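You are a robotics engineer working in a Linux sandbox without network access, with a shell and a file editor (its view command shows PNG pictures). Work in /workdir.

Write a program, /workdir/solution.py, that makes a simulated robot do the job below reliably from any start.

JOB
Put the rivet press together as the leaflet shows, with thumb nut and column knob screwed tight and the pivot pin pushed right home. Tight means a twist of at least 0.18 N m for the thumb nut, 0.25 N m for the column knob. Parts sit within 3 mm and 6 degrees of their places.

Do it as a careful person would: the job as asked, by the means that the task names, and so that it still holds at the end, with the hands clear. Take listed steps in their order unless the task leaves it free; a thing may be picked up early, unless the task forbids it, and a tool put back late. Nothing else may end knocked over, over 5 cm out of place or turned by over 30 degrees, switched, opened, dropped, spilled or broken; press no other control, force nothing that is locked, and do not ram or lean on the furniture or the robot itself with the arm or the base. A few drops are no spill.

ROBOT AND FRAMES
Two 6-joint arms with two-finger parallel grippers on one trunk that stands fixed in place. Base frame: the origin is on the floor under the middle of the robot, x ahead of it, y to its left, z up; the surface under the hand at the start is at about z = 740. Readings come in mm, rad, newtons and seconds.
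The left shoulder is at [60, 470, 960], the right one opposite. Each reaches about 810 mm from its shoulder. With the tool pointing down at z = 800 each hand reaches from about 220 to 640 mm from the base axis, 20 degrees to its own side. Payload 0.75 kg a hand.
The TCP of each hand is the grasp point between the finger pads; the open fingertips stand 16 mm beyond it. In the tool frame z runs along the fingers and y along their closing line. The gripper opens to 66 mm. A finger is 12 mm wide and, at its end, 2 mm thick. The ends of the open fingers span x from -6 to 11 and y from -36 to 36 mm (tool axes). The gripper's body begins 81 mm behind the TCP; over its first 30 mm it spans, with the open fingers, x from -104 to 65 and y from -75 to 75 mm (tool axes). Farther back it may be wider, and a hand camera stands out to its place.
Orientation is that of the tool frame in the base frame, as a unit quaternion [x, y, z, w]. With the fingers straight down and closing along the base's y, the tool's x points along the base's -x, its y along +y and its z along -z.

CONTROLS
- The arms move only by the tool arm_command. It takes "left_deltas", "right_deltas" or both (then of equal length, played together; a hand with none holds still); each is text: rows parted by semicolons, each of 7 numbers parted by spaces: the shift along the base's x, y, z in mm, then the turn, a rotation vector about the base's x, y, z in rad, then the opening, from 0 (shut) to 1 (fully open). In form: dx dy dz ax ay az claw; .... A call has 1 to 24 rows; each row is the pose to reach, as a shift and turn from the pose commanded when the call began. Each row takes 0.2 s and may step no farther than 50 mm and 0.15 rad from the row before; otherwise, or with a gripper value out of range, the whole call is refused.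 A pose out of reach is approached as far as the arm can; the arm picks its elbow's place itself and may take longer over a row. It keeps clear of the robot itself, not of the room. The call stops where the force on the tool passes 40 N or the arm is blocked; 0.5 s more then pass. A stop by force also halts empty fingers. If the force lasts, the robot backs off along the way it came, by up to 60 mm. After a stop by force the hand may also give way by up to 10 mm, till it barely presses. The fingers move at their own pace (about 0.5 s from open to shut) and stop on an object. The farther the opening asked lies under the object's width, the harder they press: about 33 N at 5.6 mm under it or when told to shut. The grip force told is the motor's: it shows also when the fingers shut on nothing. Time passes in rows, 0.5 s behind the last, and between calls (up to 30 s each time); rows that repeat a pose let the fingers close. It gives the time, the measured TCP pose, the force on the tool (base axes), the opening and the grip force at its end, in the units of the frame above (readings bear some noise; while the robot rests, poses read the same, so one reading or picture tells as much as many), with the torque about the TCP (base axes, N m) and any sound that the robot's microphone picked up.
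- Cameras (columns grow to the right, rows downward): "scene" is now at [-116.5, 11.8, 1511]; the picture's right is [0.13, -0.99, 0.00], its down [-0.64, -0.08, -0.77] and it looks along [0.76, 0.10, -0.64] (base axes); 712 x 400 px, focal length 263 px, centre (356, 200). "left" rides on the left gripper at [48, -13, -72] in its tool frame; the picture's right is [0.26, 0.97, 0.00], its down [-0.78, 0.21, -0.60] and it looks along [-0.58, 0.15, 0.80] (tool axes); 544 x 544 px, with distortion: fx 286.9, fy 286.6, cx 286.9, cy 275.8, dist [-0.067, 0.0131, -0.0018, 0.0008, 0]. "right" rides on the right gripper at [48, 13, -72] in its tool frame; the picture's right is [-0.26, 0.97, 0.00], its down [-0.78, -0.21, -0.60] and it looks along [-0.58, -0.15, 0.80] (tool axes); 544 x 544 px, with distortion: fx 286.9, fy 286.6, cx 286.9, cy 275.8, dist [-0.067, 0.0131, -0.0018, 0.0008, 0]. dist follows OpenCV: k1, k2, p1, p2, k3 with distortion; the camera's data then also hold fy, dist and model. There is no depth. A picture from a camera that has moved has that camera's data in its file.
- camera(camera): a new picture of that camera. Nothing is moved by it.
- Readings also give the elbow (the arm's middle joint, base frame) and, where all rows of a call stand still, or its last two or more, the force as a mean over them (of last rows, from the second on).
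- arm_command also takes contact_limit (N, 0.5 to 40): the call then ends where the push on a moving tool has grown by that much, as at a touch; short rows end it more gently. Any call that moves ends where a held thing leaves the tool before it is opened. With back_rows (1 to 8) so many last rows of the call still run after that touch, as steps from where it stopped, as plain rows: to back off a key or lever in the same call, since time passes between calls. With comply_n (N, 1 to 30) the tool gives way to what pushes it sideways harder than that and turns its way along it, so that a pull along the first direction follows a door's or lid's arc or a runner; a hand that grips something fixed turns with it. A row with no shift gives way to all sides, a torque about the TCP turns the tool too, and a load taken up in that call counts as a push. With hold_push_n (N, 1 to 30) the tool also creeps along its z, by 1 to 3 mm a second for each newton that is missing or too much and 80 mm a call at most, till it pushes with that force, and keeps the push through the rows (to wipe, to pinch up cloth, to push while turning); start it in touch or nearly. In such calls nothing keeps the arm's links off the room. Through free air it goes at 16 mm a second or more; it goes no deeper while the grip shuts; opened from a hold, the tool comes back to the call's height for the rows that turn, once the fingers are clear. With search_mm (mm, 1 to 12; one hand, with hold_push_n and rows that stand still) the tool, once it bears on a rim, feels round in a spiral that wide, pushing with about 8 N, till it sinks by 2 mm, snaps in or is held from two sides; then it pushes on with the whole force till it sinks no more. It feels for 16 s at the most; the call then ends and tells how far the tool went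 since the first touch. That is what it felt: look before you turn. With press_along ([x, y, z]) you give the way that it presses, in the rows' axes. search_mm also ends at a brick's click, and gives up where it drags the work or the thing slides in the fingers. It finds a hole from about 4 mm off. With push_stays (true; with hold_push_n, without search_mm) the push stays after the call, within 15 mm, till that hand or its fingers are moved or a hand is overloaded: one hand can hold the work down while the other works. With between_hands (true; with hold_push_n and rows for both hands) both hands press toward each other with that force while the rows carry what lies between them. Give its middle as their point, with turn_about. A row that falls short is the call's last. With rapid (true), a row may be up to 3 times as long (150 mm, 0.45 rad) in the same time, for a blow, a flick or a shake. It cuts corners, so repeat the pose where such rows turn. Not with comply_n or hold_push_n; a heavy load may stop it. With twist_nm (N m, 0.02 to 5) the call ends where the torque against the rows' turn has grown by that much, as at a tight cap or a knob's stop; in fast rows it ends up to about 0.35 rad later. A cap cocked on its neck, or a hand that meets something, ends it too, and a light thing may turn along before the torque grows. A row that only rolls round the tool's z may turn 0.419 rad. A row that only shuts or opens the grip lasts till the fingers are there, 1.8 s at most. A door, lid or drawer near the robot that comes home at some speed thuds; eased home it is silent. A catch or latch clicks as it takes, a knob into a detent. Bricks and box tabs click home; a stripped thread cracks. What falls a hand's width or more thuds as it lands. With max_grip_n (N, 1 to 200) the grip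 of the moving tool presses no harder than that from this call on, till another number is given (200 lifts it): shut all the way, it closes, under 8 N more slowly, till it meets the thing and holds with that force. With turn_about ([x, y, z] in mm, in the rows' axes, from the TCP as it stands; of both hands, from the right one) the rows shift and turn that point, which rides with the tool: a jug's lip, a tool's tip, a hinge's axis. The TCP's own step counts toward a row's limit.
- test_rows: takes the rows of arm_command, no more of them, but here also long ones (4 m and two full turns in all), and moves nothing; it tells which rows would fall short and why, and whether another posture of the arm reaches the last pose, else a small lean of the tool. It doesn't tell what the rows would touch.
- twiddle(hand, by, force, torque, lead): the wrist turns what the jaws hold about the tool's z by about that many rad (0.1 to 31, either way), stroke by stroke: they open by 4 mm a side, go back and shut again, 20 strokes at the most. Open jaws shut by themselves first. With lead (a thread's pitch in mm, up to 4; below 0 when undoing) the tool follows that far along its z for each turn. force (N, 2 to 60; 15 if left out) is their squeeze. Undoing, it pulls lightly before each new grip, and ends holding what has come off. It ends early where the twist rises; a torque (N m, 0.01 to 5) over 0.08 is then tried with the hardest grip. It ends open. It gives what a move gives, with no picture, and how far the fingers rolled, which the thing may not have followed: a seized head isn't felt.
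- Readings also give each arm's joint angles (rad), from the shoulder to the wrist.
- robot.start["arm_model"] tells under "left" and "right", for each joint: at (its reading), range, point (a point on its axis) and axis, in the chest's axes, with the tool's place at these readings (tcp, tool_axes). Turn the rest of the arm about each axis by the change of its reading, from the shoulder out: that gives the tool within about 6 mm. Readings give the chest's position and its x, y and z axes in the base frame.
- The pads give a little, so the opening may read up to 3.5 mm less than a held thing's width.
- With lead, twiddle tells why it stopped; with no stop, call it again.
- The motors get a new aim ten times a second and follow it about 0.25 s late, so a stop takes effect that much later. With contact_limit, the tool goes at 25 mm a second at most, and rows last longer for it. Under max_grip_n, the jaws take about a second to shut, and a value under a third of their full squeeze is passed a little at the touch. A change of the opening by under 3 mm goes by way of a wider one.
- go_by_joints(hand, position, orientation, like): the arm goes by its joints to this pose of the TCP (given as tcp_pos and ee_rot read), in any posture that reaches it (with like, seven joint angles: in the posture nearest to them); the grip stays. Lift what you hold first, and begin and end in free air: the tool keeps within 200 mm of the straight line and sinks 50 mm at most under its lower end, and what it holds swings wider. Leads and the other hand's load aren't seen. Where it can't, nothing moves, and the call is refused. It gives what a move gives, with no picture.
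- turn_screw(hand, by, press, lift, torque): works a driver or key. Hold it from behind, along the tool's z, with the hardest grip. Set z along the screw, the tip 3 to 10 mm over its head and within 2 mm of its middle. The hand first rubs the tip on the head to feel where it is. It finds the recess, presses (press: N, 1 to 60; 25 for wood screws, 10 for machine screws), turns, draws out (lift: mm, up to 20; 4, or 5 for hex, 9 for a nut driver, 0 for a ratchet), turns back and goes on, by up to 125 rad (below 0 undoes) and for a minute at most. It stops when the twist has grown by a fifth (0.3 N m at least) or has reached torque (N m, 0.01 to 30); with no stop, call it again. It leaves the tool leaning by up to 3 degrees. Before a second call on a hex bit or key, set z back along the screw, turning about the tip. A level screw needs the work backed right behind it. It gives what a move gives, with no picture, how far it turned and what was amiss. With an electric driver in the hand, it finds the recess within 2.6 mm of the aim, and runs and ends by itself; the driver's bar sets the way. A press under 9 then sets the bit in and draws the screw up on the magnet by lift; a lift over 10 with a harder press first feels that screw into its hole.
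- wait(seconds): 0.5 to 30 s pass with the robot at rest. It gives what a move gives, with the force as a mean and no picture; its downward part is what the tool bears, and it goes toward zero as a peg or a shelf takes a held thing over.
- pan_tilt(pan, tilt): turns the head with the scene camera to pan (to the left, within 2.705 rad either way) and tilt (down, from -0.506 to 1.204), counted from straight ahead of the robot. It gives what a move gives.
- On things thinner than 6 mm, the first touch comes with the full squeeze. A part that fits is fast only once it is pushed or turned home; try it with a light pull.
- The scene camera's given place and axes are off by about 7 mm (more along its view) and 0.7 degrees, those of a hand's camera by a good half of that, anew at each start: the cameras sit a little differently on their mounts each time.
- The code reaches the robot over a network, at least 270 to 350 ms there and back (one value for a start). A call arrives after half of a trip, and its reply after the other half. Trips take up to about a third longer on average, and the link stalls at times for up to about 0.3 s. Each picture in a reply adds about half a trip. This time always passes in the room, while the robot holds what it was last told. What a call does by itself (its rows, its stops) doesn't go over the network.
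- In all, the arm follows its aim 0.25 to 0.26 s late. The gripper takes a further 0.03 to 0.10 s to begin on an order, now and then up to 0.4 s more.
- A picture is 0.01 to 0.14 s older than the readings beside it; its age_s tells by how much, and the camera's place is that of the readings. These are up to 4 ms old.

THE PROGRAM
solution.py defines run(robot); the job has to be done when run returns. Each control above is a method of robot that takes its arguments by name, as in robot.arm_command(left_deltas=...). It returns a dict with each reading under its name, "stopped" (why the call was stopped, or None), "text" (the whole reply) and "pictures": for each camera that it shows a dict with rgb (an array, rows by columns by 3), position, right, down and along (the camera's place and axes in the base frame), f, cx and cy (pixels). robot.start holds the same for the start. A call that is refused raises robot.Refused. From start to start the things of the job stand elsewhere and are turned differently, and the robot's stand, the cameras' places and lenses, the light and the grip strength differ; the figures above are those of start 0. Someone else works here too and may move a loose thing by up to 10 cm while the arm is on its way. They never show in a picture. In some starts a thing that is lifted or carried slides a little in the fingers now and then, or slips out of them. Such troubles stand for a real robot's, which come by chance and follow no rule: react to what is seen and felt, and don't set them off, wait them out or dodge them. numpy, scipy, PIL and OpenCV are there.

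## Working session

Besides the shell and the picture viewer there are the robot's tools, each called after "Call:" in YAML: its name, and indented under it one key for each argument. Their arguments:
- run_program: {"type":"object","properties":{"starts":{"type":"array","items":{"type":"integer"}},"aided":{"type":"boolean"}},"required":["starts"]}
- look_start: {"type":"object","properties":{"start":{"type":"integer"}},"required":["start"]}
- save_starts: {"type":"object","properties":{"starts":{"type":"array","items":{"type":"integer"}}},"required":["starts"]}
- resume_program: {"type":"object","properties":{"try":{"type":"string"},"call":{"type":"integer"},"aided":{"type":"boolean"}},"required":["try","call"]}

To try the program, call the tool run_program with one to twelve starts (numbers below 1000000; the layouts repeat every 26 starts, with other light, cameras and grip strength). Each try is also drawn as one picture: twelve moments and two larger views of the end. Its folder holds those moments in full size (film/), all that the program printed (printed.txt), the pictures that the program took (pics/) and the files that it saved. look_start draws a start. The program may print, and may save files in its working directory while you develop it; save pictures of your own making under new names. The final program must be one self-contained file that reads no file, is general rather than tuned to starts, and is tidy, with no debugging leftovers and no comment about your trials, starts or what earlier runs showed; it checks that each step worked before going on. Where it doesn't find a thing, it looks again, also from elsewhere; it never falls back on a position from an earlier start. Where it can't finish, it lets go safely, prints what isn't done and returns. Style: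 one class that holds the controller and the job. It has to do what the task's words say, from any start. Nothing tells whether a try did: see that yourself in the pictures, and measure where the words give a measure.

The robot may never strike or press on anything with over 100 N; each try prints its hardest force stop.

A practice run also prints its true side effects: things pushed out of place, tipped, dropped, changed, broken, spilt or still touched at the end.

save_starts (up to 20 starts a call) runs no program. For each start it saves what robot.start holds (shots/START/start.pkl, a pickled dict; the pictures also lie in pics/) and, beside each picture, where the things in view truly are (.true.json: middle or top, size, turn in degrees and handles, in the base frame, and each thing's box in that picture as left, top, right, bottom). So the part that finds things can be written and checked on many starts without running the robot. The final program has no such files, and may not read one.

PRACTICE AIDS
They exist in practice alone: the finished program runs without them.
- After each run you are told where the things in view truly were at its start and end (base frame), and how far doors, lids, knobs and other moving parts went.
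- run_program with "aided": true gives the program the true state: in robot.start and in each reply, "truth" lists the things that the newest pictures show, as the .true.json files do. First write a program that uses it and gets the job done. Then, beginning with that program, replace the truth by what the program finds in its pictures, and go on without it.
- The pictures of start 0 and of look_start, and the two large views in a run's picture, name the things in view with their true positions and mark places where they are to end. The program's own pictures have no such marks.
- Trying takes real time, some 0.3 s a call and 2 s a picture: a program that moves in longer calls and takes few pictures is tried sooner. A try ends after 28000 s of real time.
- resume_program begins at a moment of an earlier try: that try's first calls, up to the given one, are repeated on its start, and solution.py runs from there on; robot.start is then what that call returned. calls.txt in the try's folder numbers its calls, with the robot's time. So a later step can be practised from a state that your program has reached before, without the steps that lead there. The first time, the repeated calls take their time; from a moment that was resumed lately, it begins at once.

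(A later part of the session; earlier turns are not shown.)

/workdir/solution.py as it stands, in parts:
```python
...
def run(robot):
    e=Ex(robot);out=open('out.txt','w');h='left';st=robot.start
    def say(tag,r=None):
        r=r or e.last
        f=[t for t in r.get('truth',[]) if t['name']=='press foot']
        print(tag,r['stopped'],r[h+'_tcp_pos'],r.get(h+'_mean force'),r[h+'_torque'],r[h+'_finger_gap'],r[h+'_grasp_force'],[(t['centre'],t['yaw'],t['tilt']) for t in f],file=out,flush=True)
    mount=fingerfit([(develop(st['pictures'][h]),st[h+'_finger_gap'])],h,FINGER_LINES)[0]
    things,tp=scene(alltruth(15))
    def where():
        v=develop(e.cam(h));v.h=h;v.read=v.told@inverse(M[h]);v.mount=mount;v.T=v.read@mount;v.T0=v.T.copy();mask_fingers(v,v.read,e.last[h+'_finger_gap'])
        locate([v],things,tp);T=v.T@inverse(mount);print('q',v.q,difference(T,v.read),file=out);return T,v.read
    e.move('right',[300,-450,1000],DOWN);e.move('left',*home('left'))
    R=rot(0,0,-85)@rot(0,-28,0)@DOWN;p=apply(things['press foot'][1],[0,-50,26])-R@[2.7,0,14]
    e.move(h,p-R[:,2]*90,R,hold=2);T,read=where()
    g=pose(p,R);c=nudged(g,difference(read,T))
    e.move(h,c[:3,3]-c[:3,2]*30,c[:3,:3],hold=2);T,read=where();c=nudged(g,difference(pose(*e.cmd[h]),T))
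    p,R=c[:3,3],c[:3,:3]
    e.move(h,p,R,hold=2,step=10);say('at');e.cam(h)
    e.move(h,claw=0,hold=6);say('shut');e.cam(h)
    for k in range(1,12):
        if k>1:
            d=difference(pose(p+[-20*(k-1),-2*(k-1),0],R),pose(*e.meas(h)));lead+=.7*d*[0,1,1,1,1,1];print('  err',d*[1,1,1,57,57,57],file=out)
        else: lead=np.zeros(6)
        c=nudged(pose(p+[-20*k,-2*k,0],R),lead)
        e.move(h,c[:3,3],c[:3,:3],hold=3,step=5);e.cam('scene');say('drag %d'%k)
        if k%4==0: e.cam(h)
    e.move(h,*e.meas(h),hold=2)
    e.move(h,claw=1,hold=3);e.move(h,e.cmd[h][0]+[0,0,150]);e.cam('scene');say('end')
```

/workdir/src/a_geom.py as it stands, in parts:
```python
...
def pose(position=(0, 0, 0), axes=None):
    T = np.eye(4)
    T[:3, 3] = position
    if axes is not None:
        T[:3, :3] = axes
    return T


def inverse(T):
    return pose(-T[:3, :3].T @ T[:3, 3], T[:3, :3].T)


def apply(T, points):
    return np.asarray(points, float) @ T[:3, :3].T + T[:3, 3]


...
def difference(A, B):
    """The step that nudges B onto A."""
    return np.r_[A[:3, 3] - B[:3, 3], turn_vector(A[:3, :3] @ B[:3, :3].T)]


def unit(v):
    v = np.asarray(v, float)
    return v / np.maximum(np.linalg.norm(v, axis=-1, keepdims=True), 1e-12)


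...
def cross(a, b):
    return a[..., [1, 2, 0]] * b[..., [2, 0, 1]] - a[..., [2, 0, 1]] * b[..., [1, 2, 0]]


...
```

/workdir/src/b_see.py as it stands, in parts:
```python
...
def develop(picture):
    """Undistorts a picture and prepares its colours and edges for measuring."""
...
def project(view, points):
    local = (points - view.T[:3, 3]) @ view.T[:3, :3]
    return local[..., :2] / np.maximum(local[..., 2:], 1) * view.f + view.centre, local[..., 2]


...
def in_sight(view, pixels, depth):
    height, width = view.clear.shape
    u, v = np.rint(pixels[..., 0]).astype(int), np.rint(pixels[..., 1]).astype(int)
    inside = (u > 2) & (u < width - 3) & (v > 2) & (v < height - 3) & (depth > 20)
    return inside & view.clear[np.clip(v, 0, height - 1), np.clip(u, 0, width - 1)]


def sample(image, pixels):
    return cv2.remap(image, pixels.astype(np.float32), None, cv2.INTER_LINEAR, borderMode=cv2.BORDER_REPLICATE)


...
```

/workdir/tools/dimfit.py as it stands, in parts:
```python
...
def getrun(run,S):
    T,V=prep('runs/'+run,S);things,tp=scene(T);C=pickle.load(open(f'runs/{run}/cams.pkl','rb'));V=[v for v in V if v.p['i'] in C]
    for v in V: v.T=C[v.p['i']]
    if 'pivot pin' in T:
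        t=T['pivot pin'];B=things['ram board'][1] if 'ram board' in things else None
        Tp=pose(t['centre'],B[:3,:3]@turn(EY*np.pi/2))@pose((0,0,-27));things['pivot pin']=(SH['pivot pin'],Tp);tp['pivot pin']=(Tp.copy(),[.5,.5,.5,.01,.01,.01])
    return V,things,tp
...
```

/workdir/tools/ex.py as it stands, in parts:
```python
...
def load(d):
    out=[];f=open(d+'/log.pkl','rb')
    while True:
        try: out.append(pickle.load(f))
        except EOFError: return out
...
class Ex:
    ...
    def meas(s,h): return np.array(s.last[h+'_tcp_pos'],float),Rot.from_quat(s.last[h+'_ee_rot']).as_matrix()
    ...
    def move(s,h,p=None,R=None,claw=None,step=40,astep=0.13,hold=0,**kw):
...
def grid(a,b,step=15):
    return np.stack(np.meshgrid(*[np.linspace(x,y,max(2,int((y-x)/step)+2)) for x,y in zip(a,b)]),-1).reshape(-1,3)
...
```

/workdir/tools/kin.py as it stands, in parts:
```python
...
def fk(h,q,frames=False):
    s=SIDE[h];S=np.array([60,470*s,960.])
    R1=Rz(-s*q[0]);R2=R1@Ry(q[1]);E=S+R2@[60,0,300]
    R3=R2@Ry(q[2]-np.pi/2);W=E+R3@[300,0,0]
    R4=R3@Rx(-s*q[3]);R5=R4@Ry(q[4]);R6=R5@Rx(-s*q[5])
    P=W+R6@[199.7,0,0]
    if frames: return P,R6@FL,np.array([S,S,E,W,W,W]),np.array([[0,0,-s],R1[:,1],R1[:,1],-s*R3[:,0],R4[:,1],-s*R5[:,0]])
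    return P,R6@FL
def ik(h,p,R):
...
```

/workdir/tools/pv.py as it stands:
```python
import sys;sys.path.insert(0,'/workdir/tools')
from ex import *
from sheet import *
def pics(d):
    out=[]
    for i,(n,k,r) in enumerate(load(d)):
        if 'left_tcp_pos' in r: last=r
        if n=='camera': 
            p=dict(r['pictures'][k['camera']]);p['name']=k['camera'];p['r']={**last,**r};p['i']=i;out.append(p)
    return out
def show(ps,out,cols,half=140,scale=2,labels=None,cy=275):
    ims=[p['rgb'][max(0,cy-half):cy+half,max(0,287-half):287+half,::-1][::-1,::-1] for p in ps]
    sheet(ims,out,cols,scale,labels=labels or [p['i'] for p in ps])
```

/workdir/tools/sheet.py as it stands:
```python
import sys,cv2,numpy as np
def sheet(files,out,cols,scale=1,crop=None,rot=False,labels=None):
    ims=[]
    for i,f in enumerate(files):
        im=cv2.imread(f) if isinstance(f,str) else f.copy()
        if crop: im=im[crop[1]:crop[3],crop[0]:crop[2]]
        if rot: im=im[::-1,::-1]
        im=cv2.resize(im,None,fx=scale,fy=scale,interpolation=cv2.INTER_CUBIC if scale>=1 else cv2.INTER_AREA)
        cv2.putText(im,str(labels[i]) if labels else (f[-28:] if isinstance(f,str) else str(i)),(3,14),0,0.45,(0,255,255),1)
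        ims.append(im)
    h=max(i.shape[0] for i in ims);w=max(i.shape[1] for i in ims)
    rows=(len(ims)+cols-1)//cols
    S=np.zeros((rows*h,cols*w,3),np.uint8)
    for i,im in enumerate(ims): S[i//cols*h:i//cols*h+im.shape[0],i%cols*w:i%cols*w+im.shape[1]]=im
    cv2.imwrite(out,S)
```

```bash
cd /workdir; cat runs/011_start15/out.txt | cut -c1-250; python3 - <<'E'
import sys;sys.path[:0]=['/workdir/tools','/workdir/src']
from pv import *
P=[p for p in pics('runs/011_start15') if p['name']!='scene']
show(P[2:],'v/a.png',4,half=170,scale=1)
E
```

```text
q 0.48012098483005194 [-0.44  7.12  0.4   0.01  0.   -0.03]
q 0.5126712501896897 [-1.04  5.97  1.79  0.01  0.   -0.03]
at None [523.5, 88.0, 785.3] [-6.79, 6.49, 7.26] [0.06, 0.29, -0.15] 66.0 0.0 [([566.0, 66.0, 805.0], -115.0, 0)]
shut None [523.1, 86.2, 785.3] [-7.25, 5.88, 7.25] [-0.03, 0.03, 0.01] 31.8 32.7 [([566.0, 66.0, 805.0], -115.0, 0)]
drag 1 None [522.7, 87.7, 785.9] [25.47, -11.39, 2.04] [-0.06, 0.47, -0.21] 31.9 32.8 [([566.0, 66.0, 805.0], -115.0, 0)]
  err [-17.33  -7.32  -6.58   1.55   0.64  -2.06]
drag 2 None [516.7, 89.3, 785.8] [30.82, -8.36, 2.02] [-0.16, 0.47, -0.02] 32.2 33.1 [([560.0, 68.0, 805.0], -115.0, 0)]
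  err [-31.33 -10.92  -6.48   0.8    0.78  -2.28]
drag 3 None [508.7, 90.1, 785.8] [32.85, -4.14, 4.61] [-0.06, 0.42, -0.12] 32.2 32.7 [([553.0, 70.0, 805.0], -114.0, 0)]
  err [-43.33 -13.72  -6.48   0.55   1.08  -2.04]
drag 4 None [503.8, 90.7, 785.3] [33.85, -2.43, 5.74] [-0.01, 0.32, -0.17] 32.2 33.4 [([548.0, 70.0, 805.0], -113.0, 0)]
  err [-58.43 -16.32  -5.98   0.38   1.01  -2.27]
drag 5 None [502.6, 91.3, 785.7] None [-0.06, 0.12, -0.03] 32.2 33.4 [([547.0, 71.0, 805.0], -113.0, 0)]
  err [-77.23 -18.92  -6.38   0.4    0.74  -2.7 ]
drag 6 None [502.4, 91.2, 785.8] None [-0.07, 0.28, -0.14] 32.3 32.9 [([547.0, 71.0, 805.0], -113.0, 0)]
  err [-97.03 -20.82  -6.48   0.22   1.57  -3.34]
drag 7 None [502.3, 91.1, 785.9] None [-0.06, 0.26, -0.16] 32.3 33.5 [([547.0, 71.0, 805.0], -113.0, 0)]
  err [-116.93  -22.72   -6.58   -0.02    1.71   -3.72]
drag 8 None [502.3, 91.1, 785.9] None [-0.07, 0.22, -0.09] 32.3 33.1 [([547.0, 71.0, 805.0], -113.0, 0)]
  err [-136.93  -24.72   -6.58   -0.04    1.84   -3.83]
drag 9 None [502.0, 90.2, 786.0] None [-0.04, 0.09, -0.07] 32.2 32.8 [([546.0, 71.0, 805.0], -113.0, 0)]
  err [-156.63  -25.82   -6.68   -0.34    1.33   -3.79]
drag 10 None [501.4, 89.2, 786.0] None [-0.04, 0.08, -0.11] 32.2 32.8 [([546.0, 70.0, 805.0], -113.0, 0)]
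  err [-176.03  -26.82   -6.68   -0.27    1.34   -3.46]
drag 11 None [501.5, 88.7, 785.9] None [0.01, 0.06, -0.01] 32.0 33.3 [([546.0, 70.0, 805.0], -113.0, 0)]
end None [502.6, 88.4, 915.5] None [-0.04, -0.02, 0.04] 66.1 0.1 [([546.0, 70.0, 805.0], -113.0, 0)]
```

View /workdir/v/a.png

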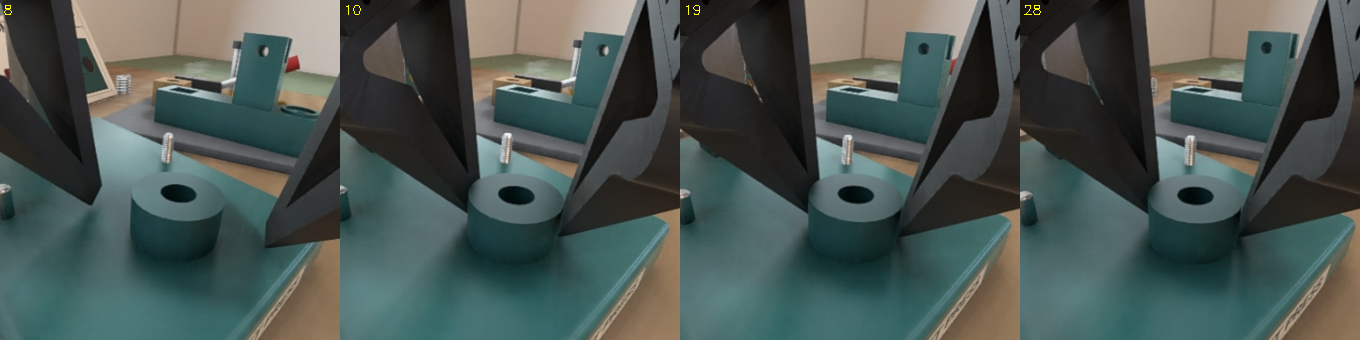

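```bash
cd /workdir; cat > tools/torq.py <<'E'
import sys;sys.path[:0]=['/workdir/tools','/workdir/src']
from ex import *
np.set_printoptions(precision=1,linewidth=200)
L=load(sys.argv[1]);st=L[0][2];h=sys.argv[2]
rd=lambda r:(np.array(r[h+'_tcp_pos']),Rot.from_quat(r[h+'_ee_rot']).as_matrix())
cmd=rd(st)
for i,(n,k,r) in enumerate(L):
    if n!='arm_command' or h+'_deltas' not in k: continue
    row=np.array(k[h+'_deltas'].split(';')[-1].split(),float)
    cmd=(cmd[0]+row[:3],Rot.from_rotvec(row[3:6]).as_matrix()@cmd[1])
    qc=ik(h,*cmd);qm=ik(h,*rd(r));P,R,O,A=fk(h,qm,True)
    F=np.array(r.get(h+'_mean force',r[h+'_ft_force']));tau=np.cross(A,P-O)@F/1000+A@np.array(r[h+'_torque'])
    print(i,'tau',-tau,'cmd-q',(qc-qm)*1e3,F,r['stopped'] and 'STOP')
    if r['stopped']: cmd=rd(r)
E
python3 tools/torq.py runs/011_start15 left | head -14;python3 tools/torq.py runs/010_start15 left | head -9; python3 tools/torq.py runs/009_start9 right | head -14
```

```text
2 tau [ 0.3  0.1  1.6  0.2  1.  -0. ] cmd-q [  1.9 -22.7  16.2 -10.5 -13.9  -1.8] [ 5.3 -1.3  1. ] None
3 tau [-0.4 -0.5 -1.6  0.2 -1.   0. ] cmd-q [  7.6   6.5 -12.8 -12.6 -18.2   9.5] [-4.8  2.6 -0. ] None
5 tau [-0.5 -0.3 -1.5  0.2 -1.1  0. ] cmd-q [  9.2   7.9 -16.8 -14.  -24.1  15.6] [-4.7  2.9  1.1] None
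7 tau [ 0.3  2.4 -0.8  0.1 -1.6 -0. ] cmd-q [ 14.1  19.  -19.2 -26.6 -20.9  23.8] [-6.8  6.5  7.3] None
9 tau [-0.   2.7 -0.6 -0.1 -1.4 -0. ] cmd-q [  9.9  16.5 -12.9 -19.3 -22.8  12.5] [-7.2  5.9  7.2] None
11 tau [ 4.3  5.7  9.3 -0.8  4.8 -0.1] cmd-q [ 30.8  -4.3  23.3 -24.1   2.5   9.6] [ 25.5 -11.4   2. ] None
13 tau [ 7.9  6.2 10.4 -0.4  5.9 -0.2] cmd-q [ 56.7  -2.7  35.4 -20.4   3.2   4.2] [30.8 -8.4  2. ] None
15 tau [10.5  7.5 11.1  0.1  6.2 -0.1] cmd-q [ 83.7  10.1  25.2 -23.   14.3  15.5] [32.9 -4.1  4.6] None
17 tau [11.6  8.2 11.6  0.3  6.5 -0. ] cmd-q [116.9  19.4  21.3 -21.   19.9  21.7] [33.9 -2.4  5.7] None
20 tau [-1.1 -3.2 -1.4 -0.  -0.3 -0. ] cmd-q [157.9  26.4  24.2 -18.4  17.5  25.1] [ 0.1 -2.6 -5.8] STOP
22 tau [-1.1 -3.2 -1.5 -0.  -0.4 -0. ] cmd-q [163.4  32.8  12.4  -4.2  35.7  14.7] [ 0.2 -2.3 -5.7] STOP
24 tau [-0.4 -2.9 -1.1  0.  -0.2  0. ] cmd-q [163.   35.2   7.1  11.1  40.3  -0. ] [ 1.6 -1.9 -5.4] STOP
26 tau [-0.9 -2.9 -0.9 -0.1 -0.1 -0. ] cmd-q [159.8  37.4  -1.1  15.6  46.   -1.6] [ 1.5 -3.2 -5.7] STOP
29 tau [ 0.1 -1.2  0.1  0.   0.3  0. ] cmd-q [161.3  36.9   2.9  29.7  34.3 -16.6] [ 2.7 -1.9 -2.9] STOP
2 tau [ 0.3  0.1  1.6  0.2  1.  -0. ] cmd-q [  3.1 -20.2  13.8 -12.  -11.6  -0.3] [ 5.3 -1.3  1.1] None
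3 tau [-0.  -0.6 -1.7  0.1 -1.   0. ] cmd-q [  8.   16.1 -28.9 -21.8   6.4  20.8] [-3.9  3.1 -0. ] None
5 tau [-0.3 -0.5 -1.6  0.  -1.   0. ] cmd-q [  3.6  17.8 -38.  -27.4  10.3  23.3] [-4.4  3.   0.8] None
7 tau [-0.   1.6 -1.1 -0.1 -1.3 -0. ] cmd-q [ 10.4  23.3 -35.8 -33.1  11.8  30.9] [-6.4  5.4  5.4] None
9 tau [ 0.2  1.6 -1.  -0.3 -1.1 -0.2] cmd-q [  8.8  21.6 -34.6 -31.7  14.8  19.3] [-6.   5.3  5. ] None
11 tau [ 4.7  4.3  8.8  0.5  4.9 -0.4] cmd-q [ 35.8  -2.7   5.  -16.3  34.3   2.2] [ 25.6 -11.4  -0.8] None
13 tau [ 8.3  4.4  8.5  1.3  4.4 -0.3] cmd-q [59.9 -5.2 11.  -4.5 26.7  7.3] [27.9 -5.2  0.1] None
15 tau [ 6.4  4.4  2.6  1.3  0.6 -0. ] cmd-q [ 28.2   6.3  -6.3 -13.4   0.8  28.2] [8.1 7.8 7.5] STOP
17 tau [ 0.   0.1  1.2  0.   0.7 -0. ] cmd-q [  7.8 -15.    8.6   8.5  -6.5  -3.7] [ 3.2 -3.3 -1.1] None
2 tau [ 0.1 -0.2  1.2  0.   0.8 -0. ] cmd-q [ -0.5 -23.3  17.7  -5.7 -11.6  -3.2] [4.2 1.7 0.2] None
3 tau [-0.9 -0.8 -1.9 -0.3 -1.2 -0. ] cmd-q [  8.6   9.3 -12.1 -15.5  -2.4   3. ] [-5.3 -4.3 -1.1] None
5 tau [ 0.1  0.8  0.6  0.   0.1 -0. ] cmd-q [  7.4   5.3   8.  -15.3 -14.5   8.5] [0.8 0.9 1.5] None
7 tau [-0.5  4.3  2.3  0.2  0.1 -0.1] cmd-q [  2.4   8.   -2.  -17.9  -8.7   5.9] [-0.8  0.7  7.9] None
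9 tau [-0.8  1.7  0.7  0.1  0.1 -0.1] cmd-q [  2.3   1.7  -7.8 -17.9   3.4   5.7] [-2.5 -0.7  2.8] None
11 tau [-0.9 -2.1 -0.8  0.1  0.6 -0.1] cmd-q [  2.2  -4.  -14.4 -17.9  15.6   5.7] [-1.5  1.1 -5.1] None
13 tau [-0.6 -5.7 -2.4  0.1  1.  -0. ] cmd-q [  3.7 -12.5 -15.  -19.   18.8  11.7] [ -0.2   1.9 -12.3] None
15 tau [-0.7 -7.8 -3.8  0.2  0.7  0.1] cmd-q [  3.7 -19.6 -18.4 -17.2  16.6  15.2] [ -1.    0.6 -15.9] None
17 tau [  0.1 -11.2  -6.6   0.5  -0.1   0.1] cmd-q [  7.4 -31.7 -24.8 -15.1  12.4  18. ] [ -2.1  -3.7 -21.4] None
19 tau [  1.2 -12.9  -7.1   0.8   0.3   0.1] cmd-q [ 12.3 -45.7 -29.4  -6.5  19.3  20.2] [  0.6  -3.3 -25. ] None
22 tau [-0.8  7.  -0.1 -0.  -3.5  0.1] cmd-q [  4.7  13.7  -8.2 -17.1 -37.1  19. ] [-10.2 -12.   17.4] None
24 tau [-1.   5.3  7.3  0.1  3.7  0.4] cmd-q [  0.4   3.2  14.1 -21.   12.3  40.8] [ 9.2 14.9  5.9] None
26 tau [-1.5  3.4  3.6 -0.6  1.3  0. ] cmd-q [ -7.6   3.3  -1.4 -23.8  -9.4  15.9] [1.2 7.1 5.3] STOP
28 tau [ 0.   0.2  1.7 -0.   1.   0. ] cmd-q [ -2.4 -21.4   1.9   2.6  -1.    0.9] [ 3.6  4.7 -1. ] None
```

```bash
cd /workdir; python3 - <<'E'
s=open('solution.py').read()
a=s.index("    for k in range(1,12):");b=s.index("    e.move(h,*e.meas(h),hold=2)")
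s=s[:a]+'''    KP=np.array([150,300,300,150,170,100.]);q0=ik(h,*e.meas(h));p0,R0=e.meas(h);side=0
    up=14
    for k in range(0,12):
        F=np.array(e.last.get(h+'_mean force',e.last[h+'_ft_force']))
        pull=0 if k==0 else 20
        q=ik(h,p0+[-20*k,-2*k,0],R0);P,R,O,A=fk(h,q,True)
        tau=np.cross(A,P+R@[2.7,0,14]-O)@np.array([-pull,0,up])/1000
        if k==0: bias=ik(h,*e.cmd[h])-q0-np.array([0,.018+.008,0,0,-.006,0])
        e.move(h,*fk(h,q+bias+tau/KP),hold=3,step=5);e.cam('scene');say('drag %d'%k)
        print('   err',difference(pose(p0+[-20*k,-2*k,0],R0),pose(*e.meas(h)))*[1,1,1,57,57,57],file=out)
        if k%4==0: e.cam(h)
'''+s[b:]
open('solution.py','w').write(s)
E
```

```text
(no output)
```

Call:
run_program:
  starts: [15]
  aided: true

```text
start 15: the program ran to its end; ended at 61 s after 41 calls; force stops 0; side effects: none; picture: runs/012_start15/film.png
truly, at the start (base frame, mm): press foot middle [566.0, 66.0, 805.0], turned -115.0 degrees; brass die middle [549.0, 514.0, 754.0], turned -158.0 degrees; edge guide middle [593.0, 208.0, 765.0], turned 158.0 degrees; column spacer middle [476.0, 316.0, 781.0], turned 100.0 degrees; press head middle [520.0, -89.0, 793.0], turned -99.0 degrees; return spring middle [698.0, -222.0, 753.0], turned -91.0 degrees; press ram middle [552.0, -344.0, 785.0], turned -83.0 degrees; press lever middle [543.0, -245.0, 785.0], turned -90.0 degrees; pivot pin middle [478.0, -159.0, 765.0], turned 159.0 degrees; thumb nut middle [545.0, 389.0, 767.0], turned -163.0 degrees; column knob middle [675.0, 363.0, 755.0], turned 170.0 degrees; die board middle [543.0, 330.0, 750.0], turned -90.0 degrees
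truly, at the end (base frame, mm): press foot middle [376.0, 63.0, 805.0], turned -97.0 degrees; brass die middle [549.0, 514.0, 754.0], turned -158.0 degrees; column spacer middle [476.0, 316.0, 781.0], turned 100.0 degrees; press head middle [520.0, -89.0, 793.0], turned -99.0 degrees; return spring middle [698.0, -222.0, 753.0], turned -91.0 degrees; press ram middle [552.0, -344.0, 785.0], turned -83.0 degrees; press lever middle [543.0, -245.0, 785.0], turned -90.0 degrees; pivot pin middle [478.0, -159.0, 765.0], turned 159.0 degrees; thumb nut middle [545.0, 389.0, 767.0], turned -163.0 degrees; ram board middle [543.0, -170.0, 759.0], turned -90.0 degrees; die board middle [543.0, 330.0, 750.0], turned -90.0 degrees
```

```bash
cd /workdir; cat runs/012_start15/out.txt | cut -c1-250; python3 tools/torq.py runs/012_start15 left | tail -14
```

```text
q 0.48012098483005194 [-0.44  7.12  0.4   0.01  0.   -0.03]
q 0.455571471853865 [-0.1   4.11  0.63  0.    0.   -0.04]
at None [522.5, 88.9, 785.2] [-6.67, 5.79, 6.91] [0.05, 0.32, -0.14] 66.0 0.0 [([566.0, 66.0, 805.0], -115.0, 0)]
shut None [522.9, 87.6, 785.3] [-4.63, 4.7, 6.48] [0.05, 0.11, 0.03] 31.9 32.7 [([566.0, 66.0, 805.0], -115.0, 0)]
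drag 0 None [522.5, 87.3, 785.8] [-3.43, 3.31, -14.84] [-0.07, 0.1, 0.09] 31.9 33.0 [([566.0, 66.0, 805.0], -115.0, 0)]
   err [ 0.4   0.3  -0.5  -0.48 -0.39 -0.08]
drag 1 None [507.4, 86.2, 786.0] [24.72, 0.63, -6.09] [0.04, -0.01, 0.14] 31.9 33.1 [([552.0, 66.0, 805.0], -112.0, 0)]
   err [-4.5  -0.6  -0.7  -0.18  0.08 -0.27]
drag 2 None [487.9, 83.4, 786.5] [24.69, 0.6, -6.2] [-0.04, 0.34, -0.14] 31.6 33.1 [([534.0, 66.0, 805.0], -108.0, 0)]
   err [-5.    0.2  -1.2  -0.18  0.01  0.08]
drag 3 None [465.7, 80.2, 786.8] [25.34, -1.29, -7.33] [-0.05, 0.23, -0.15] 31.2 33.1 [([513.0, 66.0, 805.0], -103.0, 0)]
   err [-2.8   1.4  -1.5  -0.36  0.32  0.66]
drag 4 None [446.8, 78.3, 787.6] [25.11, -0.95, -6.34] [0.1, 0.19, -0.05] 31.0 33.0 [([494.0, 66.0, 805.0], -100.0, 0)]
   err [-3.9   1.3  -2.3  -0.08  0.03 -0.18]
drag 5 None [429.2, 77.2, 787.8] [24.63, 0.4, -6.55] [-0.09, 0.18, 0.06] 31.0 33.1 [([477.0, 65.0, 805.0], -99.0, 0)]
   err [-6.3   0.4  -2.5   0.05 -0.34 -0.67]
drag 6 None [410.6, 77.0, 788.1] [25.69, -0.03, -6.0] [0.18, 0.38, 0.08] 31.0 33.0 [([458.0, 65.0, 805.0], -98.0, 0)]
   err [-7.7  -1.4  -2.8   0.27 -0.17 -1.03]
drag 7 None [392.0, 75.6, 788.4] [24.49, 0.55, -6.33] [0.03, 0.17, 0.25] 31.0 33.0 [([439.0, 63.0, 805.0], -98.0, 0)]
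   err [-9.1  -2.   -3.1   0.12 -0.22 -1.19]
drag 8 None [374.1, 74.6, 788.4] [25.02, 1.09, -6.95] [0.06, 0.18, 0.25] 31.0 32.8 [([421.0, 63.0, 805.0], -98.0, 0)]
   err [-11.2   -3.    -3.1    0.14  -0.16  -1.63]
drag 9 None [360.4, 74.9, 788.7] [26.16, 0.79, -7.35] [0.04, 0.13, 0.24] 31.0 32.9 [([408.0, 63.0, 805.0], -98.0, 0)]
   err [-17.5   -5.3   -3.4    0.33  -0.37  -1.82]
drag 10 None [344.5, 75.0, 789.0] [26.01, 1.83, -6.19] [0.13, 0.32, 0.07] 31.0 33.0 [([392.0, 63.0, 805.0], -97.0, 0)]
   err [-21.6   -7.4   -3.7    0.4   -0.25  -2.35]
drag 11 None [329.5, 75.1, 789.3] [26.96, 1.68, -7.02] [0.07, 0.14, -0.05] 31.0 32.8 [([377.0, 63.0, 805.0], -97.0, 0)]
   err [-26.6   -9.5   -4.     0.86  -0.21  -3.27]
end None [323.9, 77.8, 921.1] None [-0.08, -0.04, -0.01] 65.7 0.0 [([376.0, 63.0, 805.0], -97.0, 0)]
14 tau [ 9.9 -0.1  4.7  1.2  4.6 -0.1] cmd-q [ 66.5 -36.3   9.1  -2.8   2.4   7.6] [24.7  0.6 -6.1] None
16 tau [ 9.7 -0.4  4.6  1.1  4.2 -0. ] cmd-q [ 67.4 -38.3  16.7  -1.6  -5.3   9.4] [24.7  0.6 -6.2] None
18 tau [ 9.2 -0.6  5.   0.9  4.4  0. ] cmd-q [ 62.8 -33.6  10.9   3.1  -1.8  13. ] [25.3 -1.3 -7.3] None
20 tau [ 9.4 -0.2  5.2  0.9  4.5 -0. ] cmd-q [ 65.3 -31.7  10.1  -1.1   0.7   1.7] [25.1 -0.9 -6.3] None
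23 tau [ 9.9 -0.4  4.8  0.7  4.5 -0.1] cmd-q [ 71.5 -33.8  15.9  -1.8  -5.4  -4.9] [24.6  0.4 -6.5] None
25 tau [10.2 -0.2  5.1  0.6  4.5 -0.2] cmd-q [ 76.8 -29.5   7.6 -11.2   2.4   3.8] [25.7 -0.  -6. ] None
27 tau [10.1 -0.4  4.7  0.5  4.5 -0.3] cmd-q [ 79.9 -29.2  10.2  -1.4  -0.9  -6.3] [24.5  0.6 -6.3] None
29 tau [10.5 -0.8  4.4  0.5  4.6 -0.3] cmd-q [ 84.6 -28.4   9.1   1.1   2.1 -11.4] [25.   1.1 -7. ] None
32 tau [10.8 -0.8  4.7  0.5  4.9 -0.3] cmd-q [102.2 -32.5  17.6  -4.  -10.    1.7] [26.2  0.8 -7.3] None
34 tau [10.9 -0.6  4.3  0.5  4.6 -0.2] cmd-q [113.1 -30.8  15.   -5.5  -7.9   5. ] [26.   1.8 -6.2] None
36 tau [11.  -0.7  4.4  0.6  4.9 -0. ] cmd-q [127.1 -29.1   8.8 -33.4  -1.7  29.5] [27.   1.7 -7. ] None
38 tau [ 1.1 -2.9  1.9 -0.   1.6  0.1] cmd-q [  5.2   1.5  -3.7 -29.   -5.6  32.1] [  8.3  -8.  -10.5] None
39 tau [ 0.2 -0.2  0.2 -0.   0.3 -0. ] cmd-q [  5.    1.6  -5.1 -20.  -17.6  13.6] [ 0.9 -0.7 -1. ] None
40 tau [ 0.1 -1.5 -1.   0.2 -0.1  0. ] cmd-q [  2.8 -27.9 -18.5 -32.8   0.1  23.9] [ 0.3 -0.1 -3.4] None
```

```bash
cd /workdir
cat > tools/rect.py <<'E'
from dimfit import *
ims=[]
for run,S in(('007_start20',20),('007_start10',10),('007_start8',8)):
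  V,things,tp=getrun('runs/'+run,S)
  for n,z in(('die board',20),('ram board',25)):
    if n not in things: continue
    T=things[n][1];c=T[:3,3]
    def cover(v):
        P=apply(T,grid([-125,-100,9],[125,100,9.1],25));return in_sight(v,*project(v,P)).mean()+.8*unit(v.T[:3,3]-c)[2]
    v=max(V,key=cover);print(run,n,v.p['i'],cover(v),apply(inverse(T),v.T[:3,3]))
    X,Y=np.meshgrid(np.arange(-135,135,.5),np.arange(110,-110,-.5));P=apply(T,np.dstack([X,Y,0*X+9]))
    im=sample(v.rgb,project(v,P)[0])[:,:,::-1].copy()
    for x in range(-100,101,50): cv2.line(im,((x+135)*2,0),((x+135)*2,440),(0,255,0),1);cv2.line(im,(0,(110-x)*2),(540,(110-x)*2),(0,255,0),1)
    ims.append(im)
sheet(ims,'v/a.png',3)
E
python3 tools/rect.py
```

```text
Traceback (most recent call last):
  File "/workdir/tools/rect.py", line 4, in <module>
    V,things,tp=getrun('runs/'+run,S)
                ~~~~~~^^^^^^^^^^^^^^^
  File "/workdir/tools/dimfit.py", line 7, in getrun
    T,V=prep('runs/'+run,S);things,tp=scene(T);C=pickle.load(open(f'runs/{run}/cams.pkl','rb'));V=[v for v in V if v.p['i'] in C]
        ~~~~^^^^^^^^^^^^^^^
  File "/workdir/tools/ba2.py", line 7, in prep
    T=alltruth(S);P=pics(run);V=[];mount={}
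                    ~~~~^^^^^
  File "/workdir/tools/pv.py", line 6, in pics
    for i,(n,k,r) in enumerate(load(d)):
                               ~~~~^^^
  File "/workdir/tools/ex.py", line 16, in load
    out=[];f=open(d+'/log.pkl','rb')
             ~~~~^^^^^^^^^^^^^^^^^^^
FileNotFoundError: [Errno 2] No such file or directory: 'runs/runs/007_start20/log.pkl'
```

View /workdir/v/a.png

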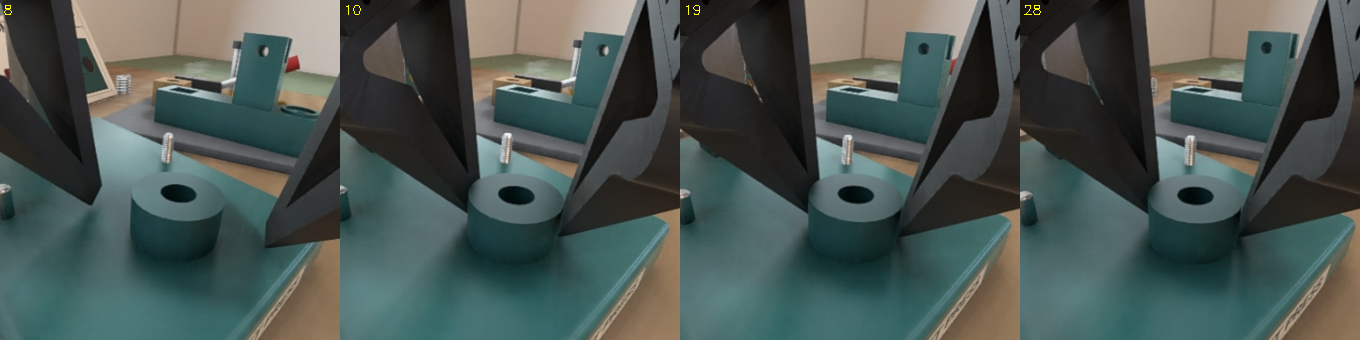

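```bash
cd /workdir; sed -i "s#getrun('runs/'+run,S)#getrun(run,S)#" tools/rect.py; python3 tools/rect.py && echo ok
```

```text
007_start20 die board 17 1.3081309911502286 [ 431.98 -291.62  217.53]
007_start20 ram board 7 1.325963751716439 [-335.79 -245.57  240.96]
007_start10 die board 79 1.4439283483245884 [-41.23  95.8  173.45]
007_start10 ram board 101 1.1567224270053185 [-560.03  -39.63  112.16]
007_start8 die board 28 1.2364017655570159 [ 387.13 -194.59  188.91]
007_start8 ram board 71 1.5614840388746727 [ 10.59  77.92 219.57]
ok
```

View /workdir/v/a.png

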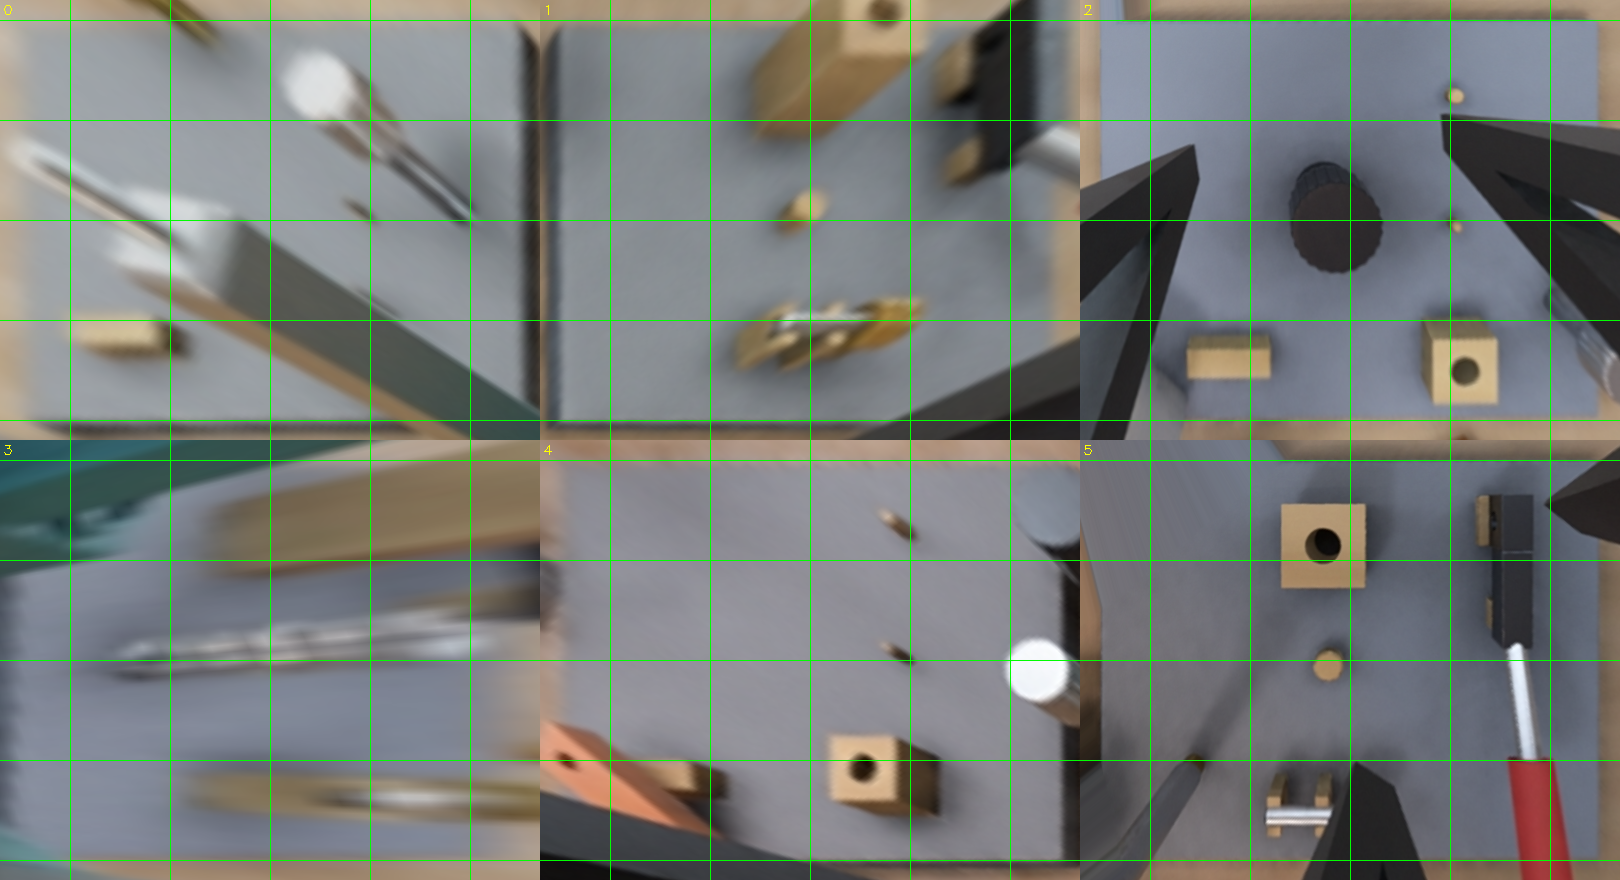

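```bash
cd /workdir; python3 - <<'E'
import sys;sys.path[:0]=['/workdir/tools','/workdir/src']
from ba2 import *
ims=[]
for s in (0,1,2,3,4,5):
    d=pickle.load(open(f'shots/{s}/start.pkl','rb'));v=develop(d['pictures']['scene'])
    Y,X=np.meshgrid(np.arange(800,-800,-3.),np.arange(950,100,-3.))
    im=sample(v.rgb,project(v,np.dstack([X,Y,0*X+(833 if s<3 else 740)]))[0])[:,:,::-1].copy()
    for x in (200,250,300,700): cv2.line(im,(0,(950-x)//3),(20,(950-x)//3),(0,255,0),1);cv2.line(im,(250,(950-x)//3),(270,(950-x)//3),(0,255,0),1)
    ims.append(im)
sheet(ims,'v/a.png',3)
E
```

```text
(no output)
```

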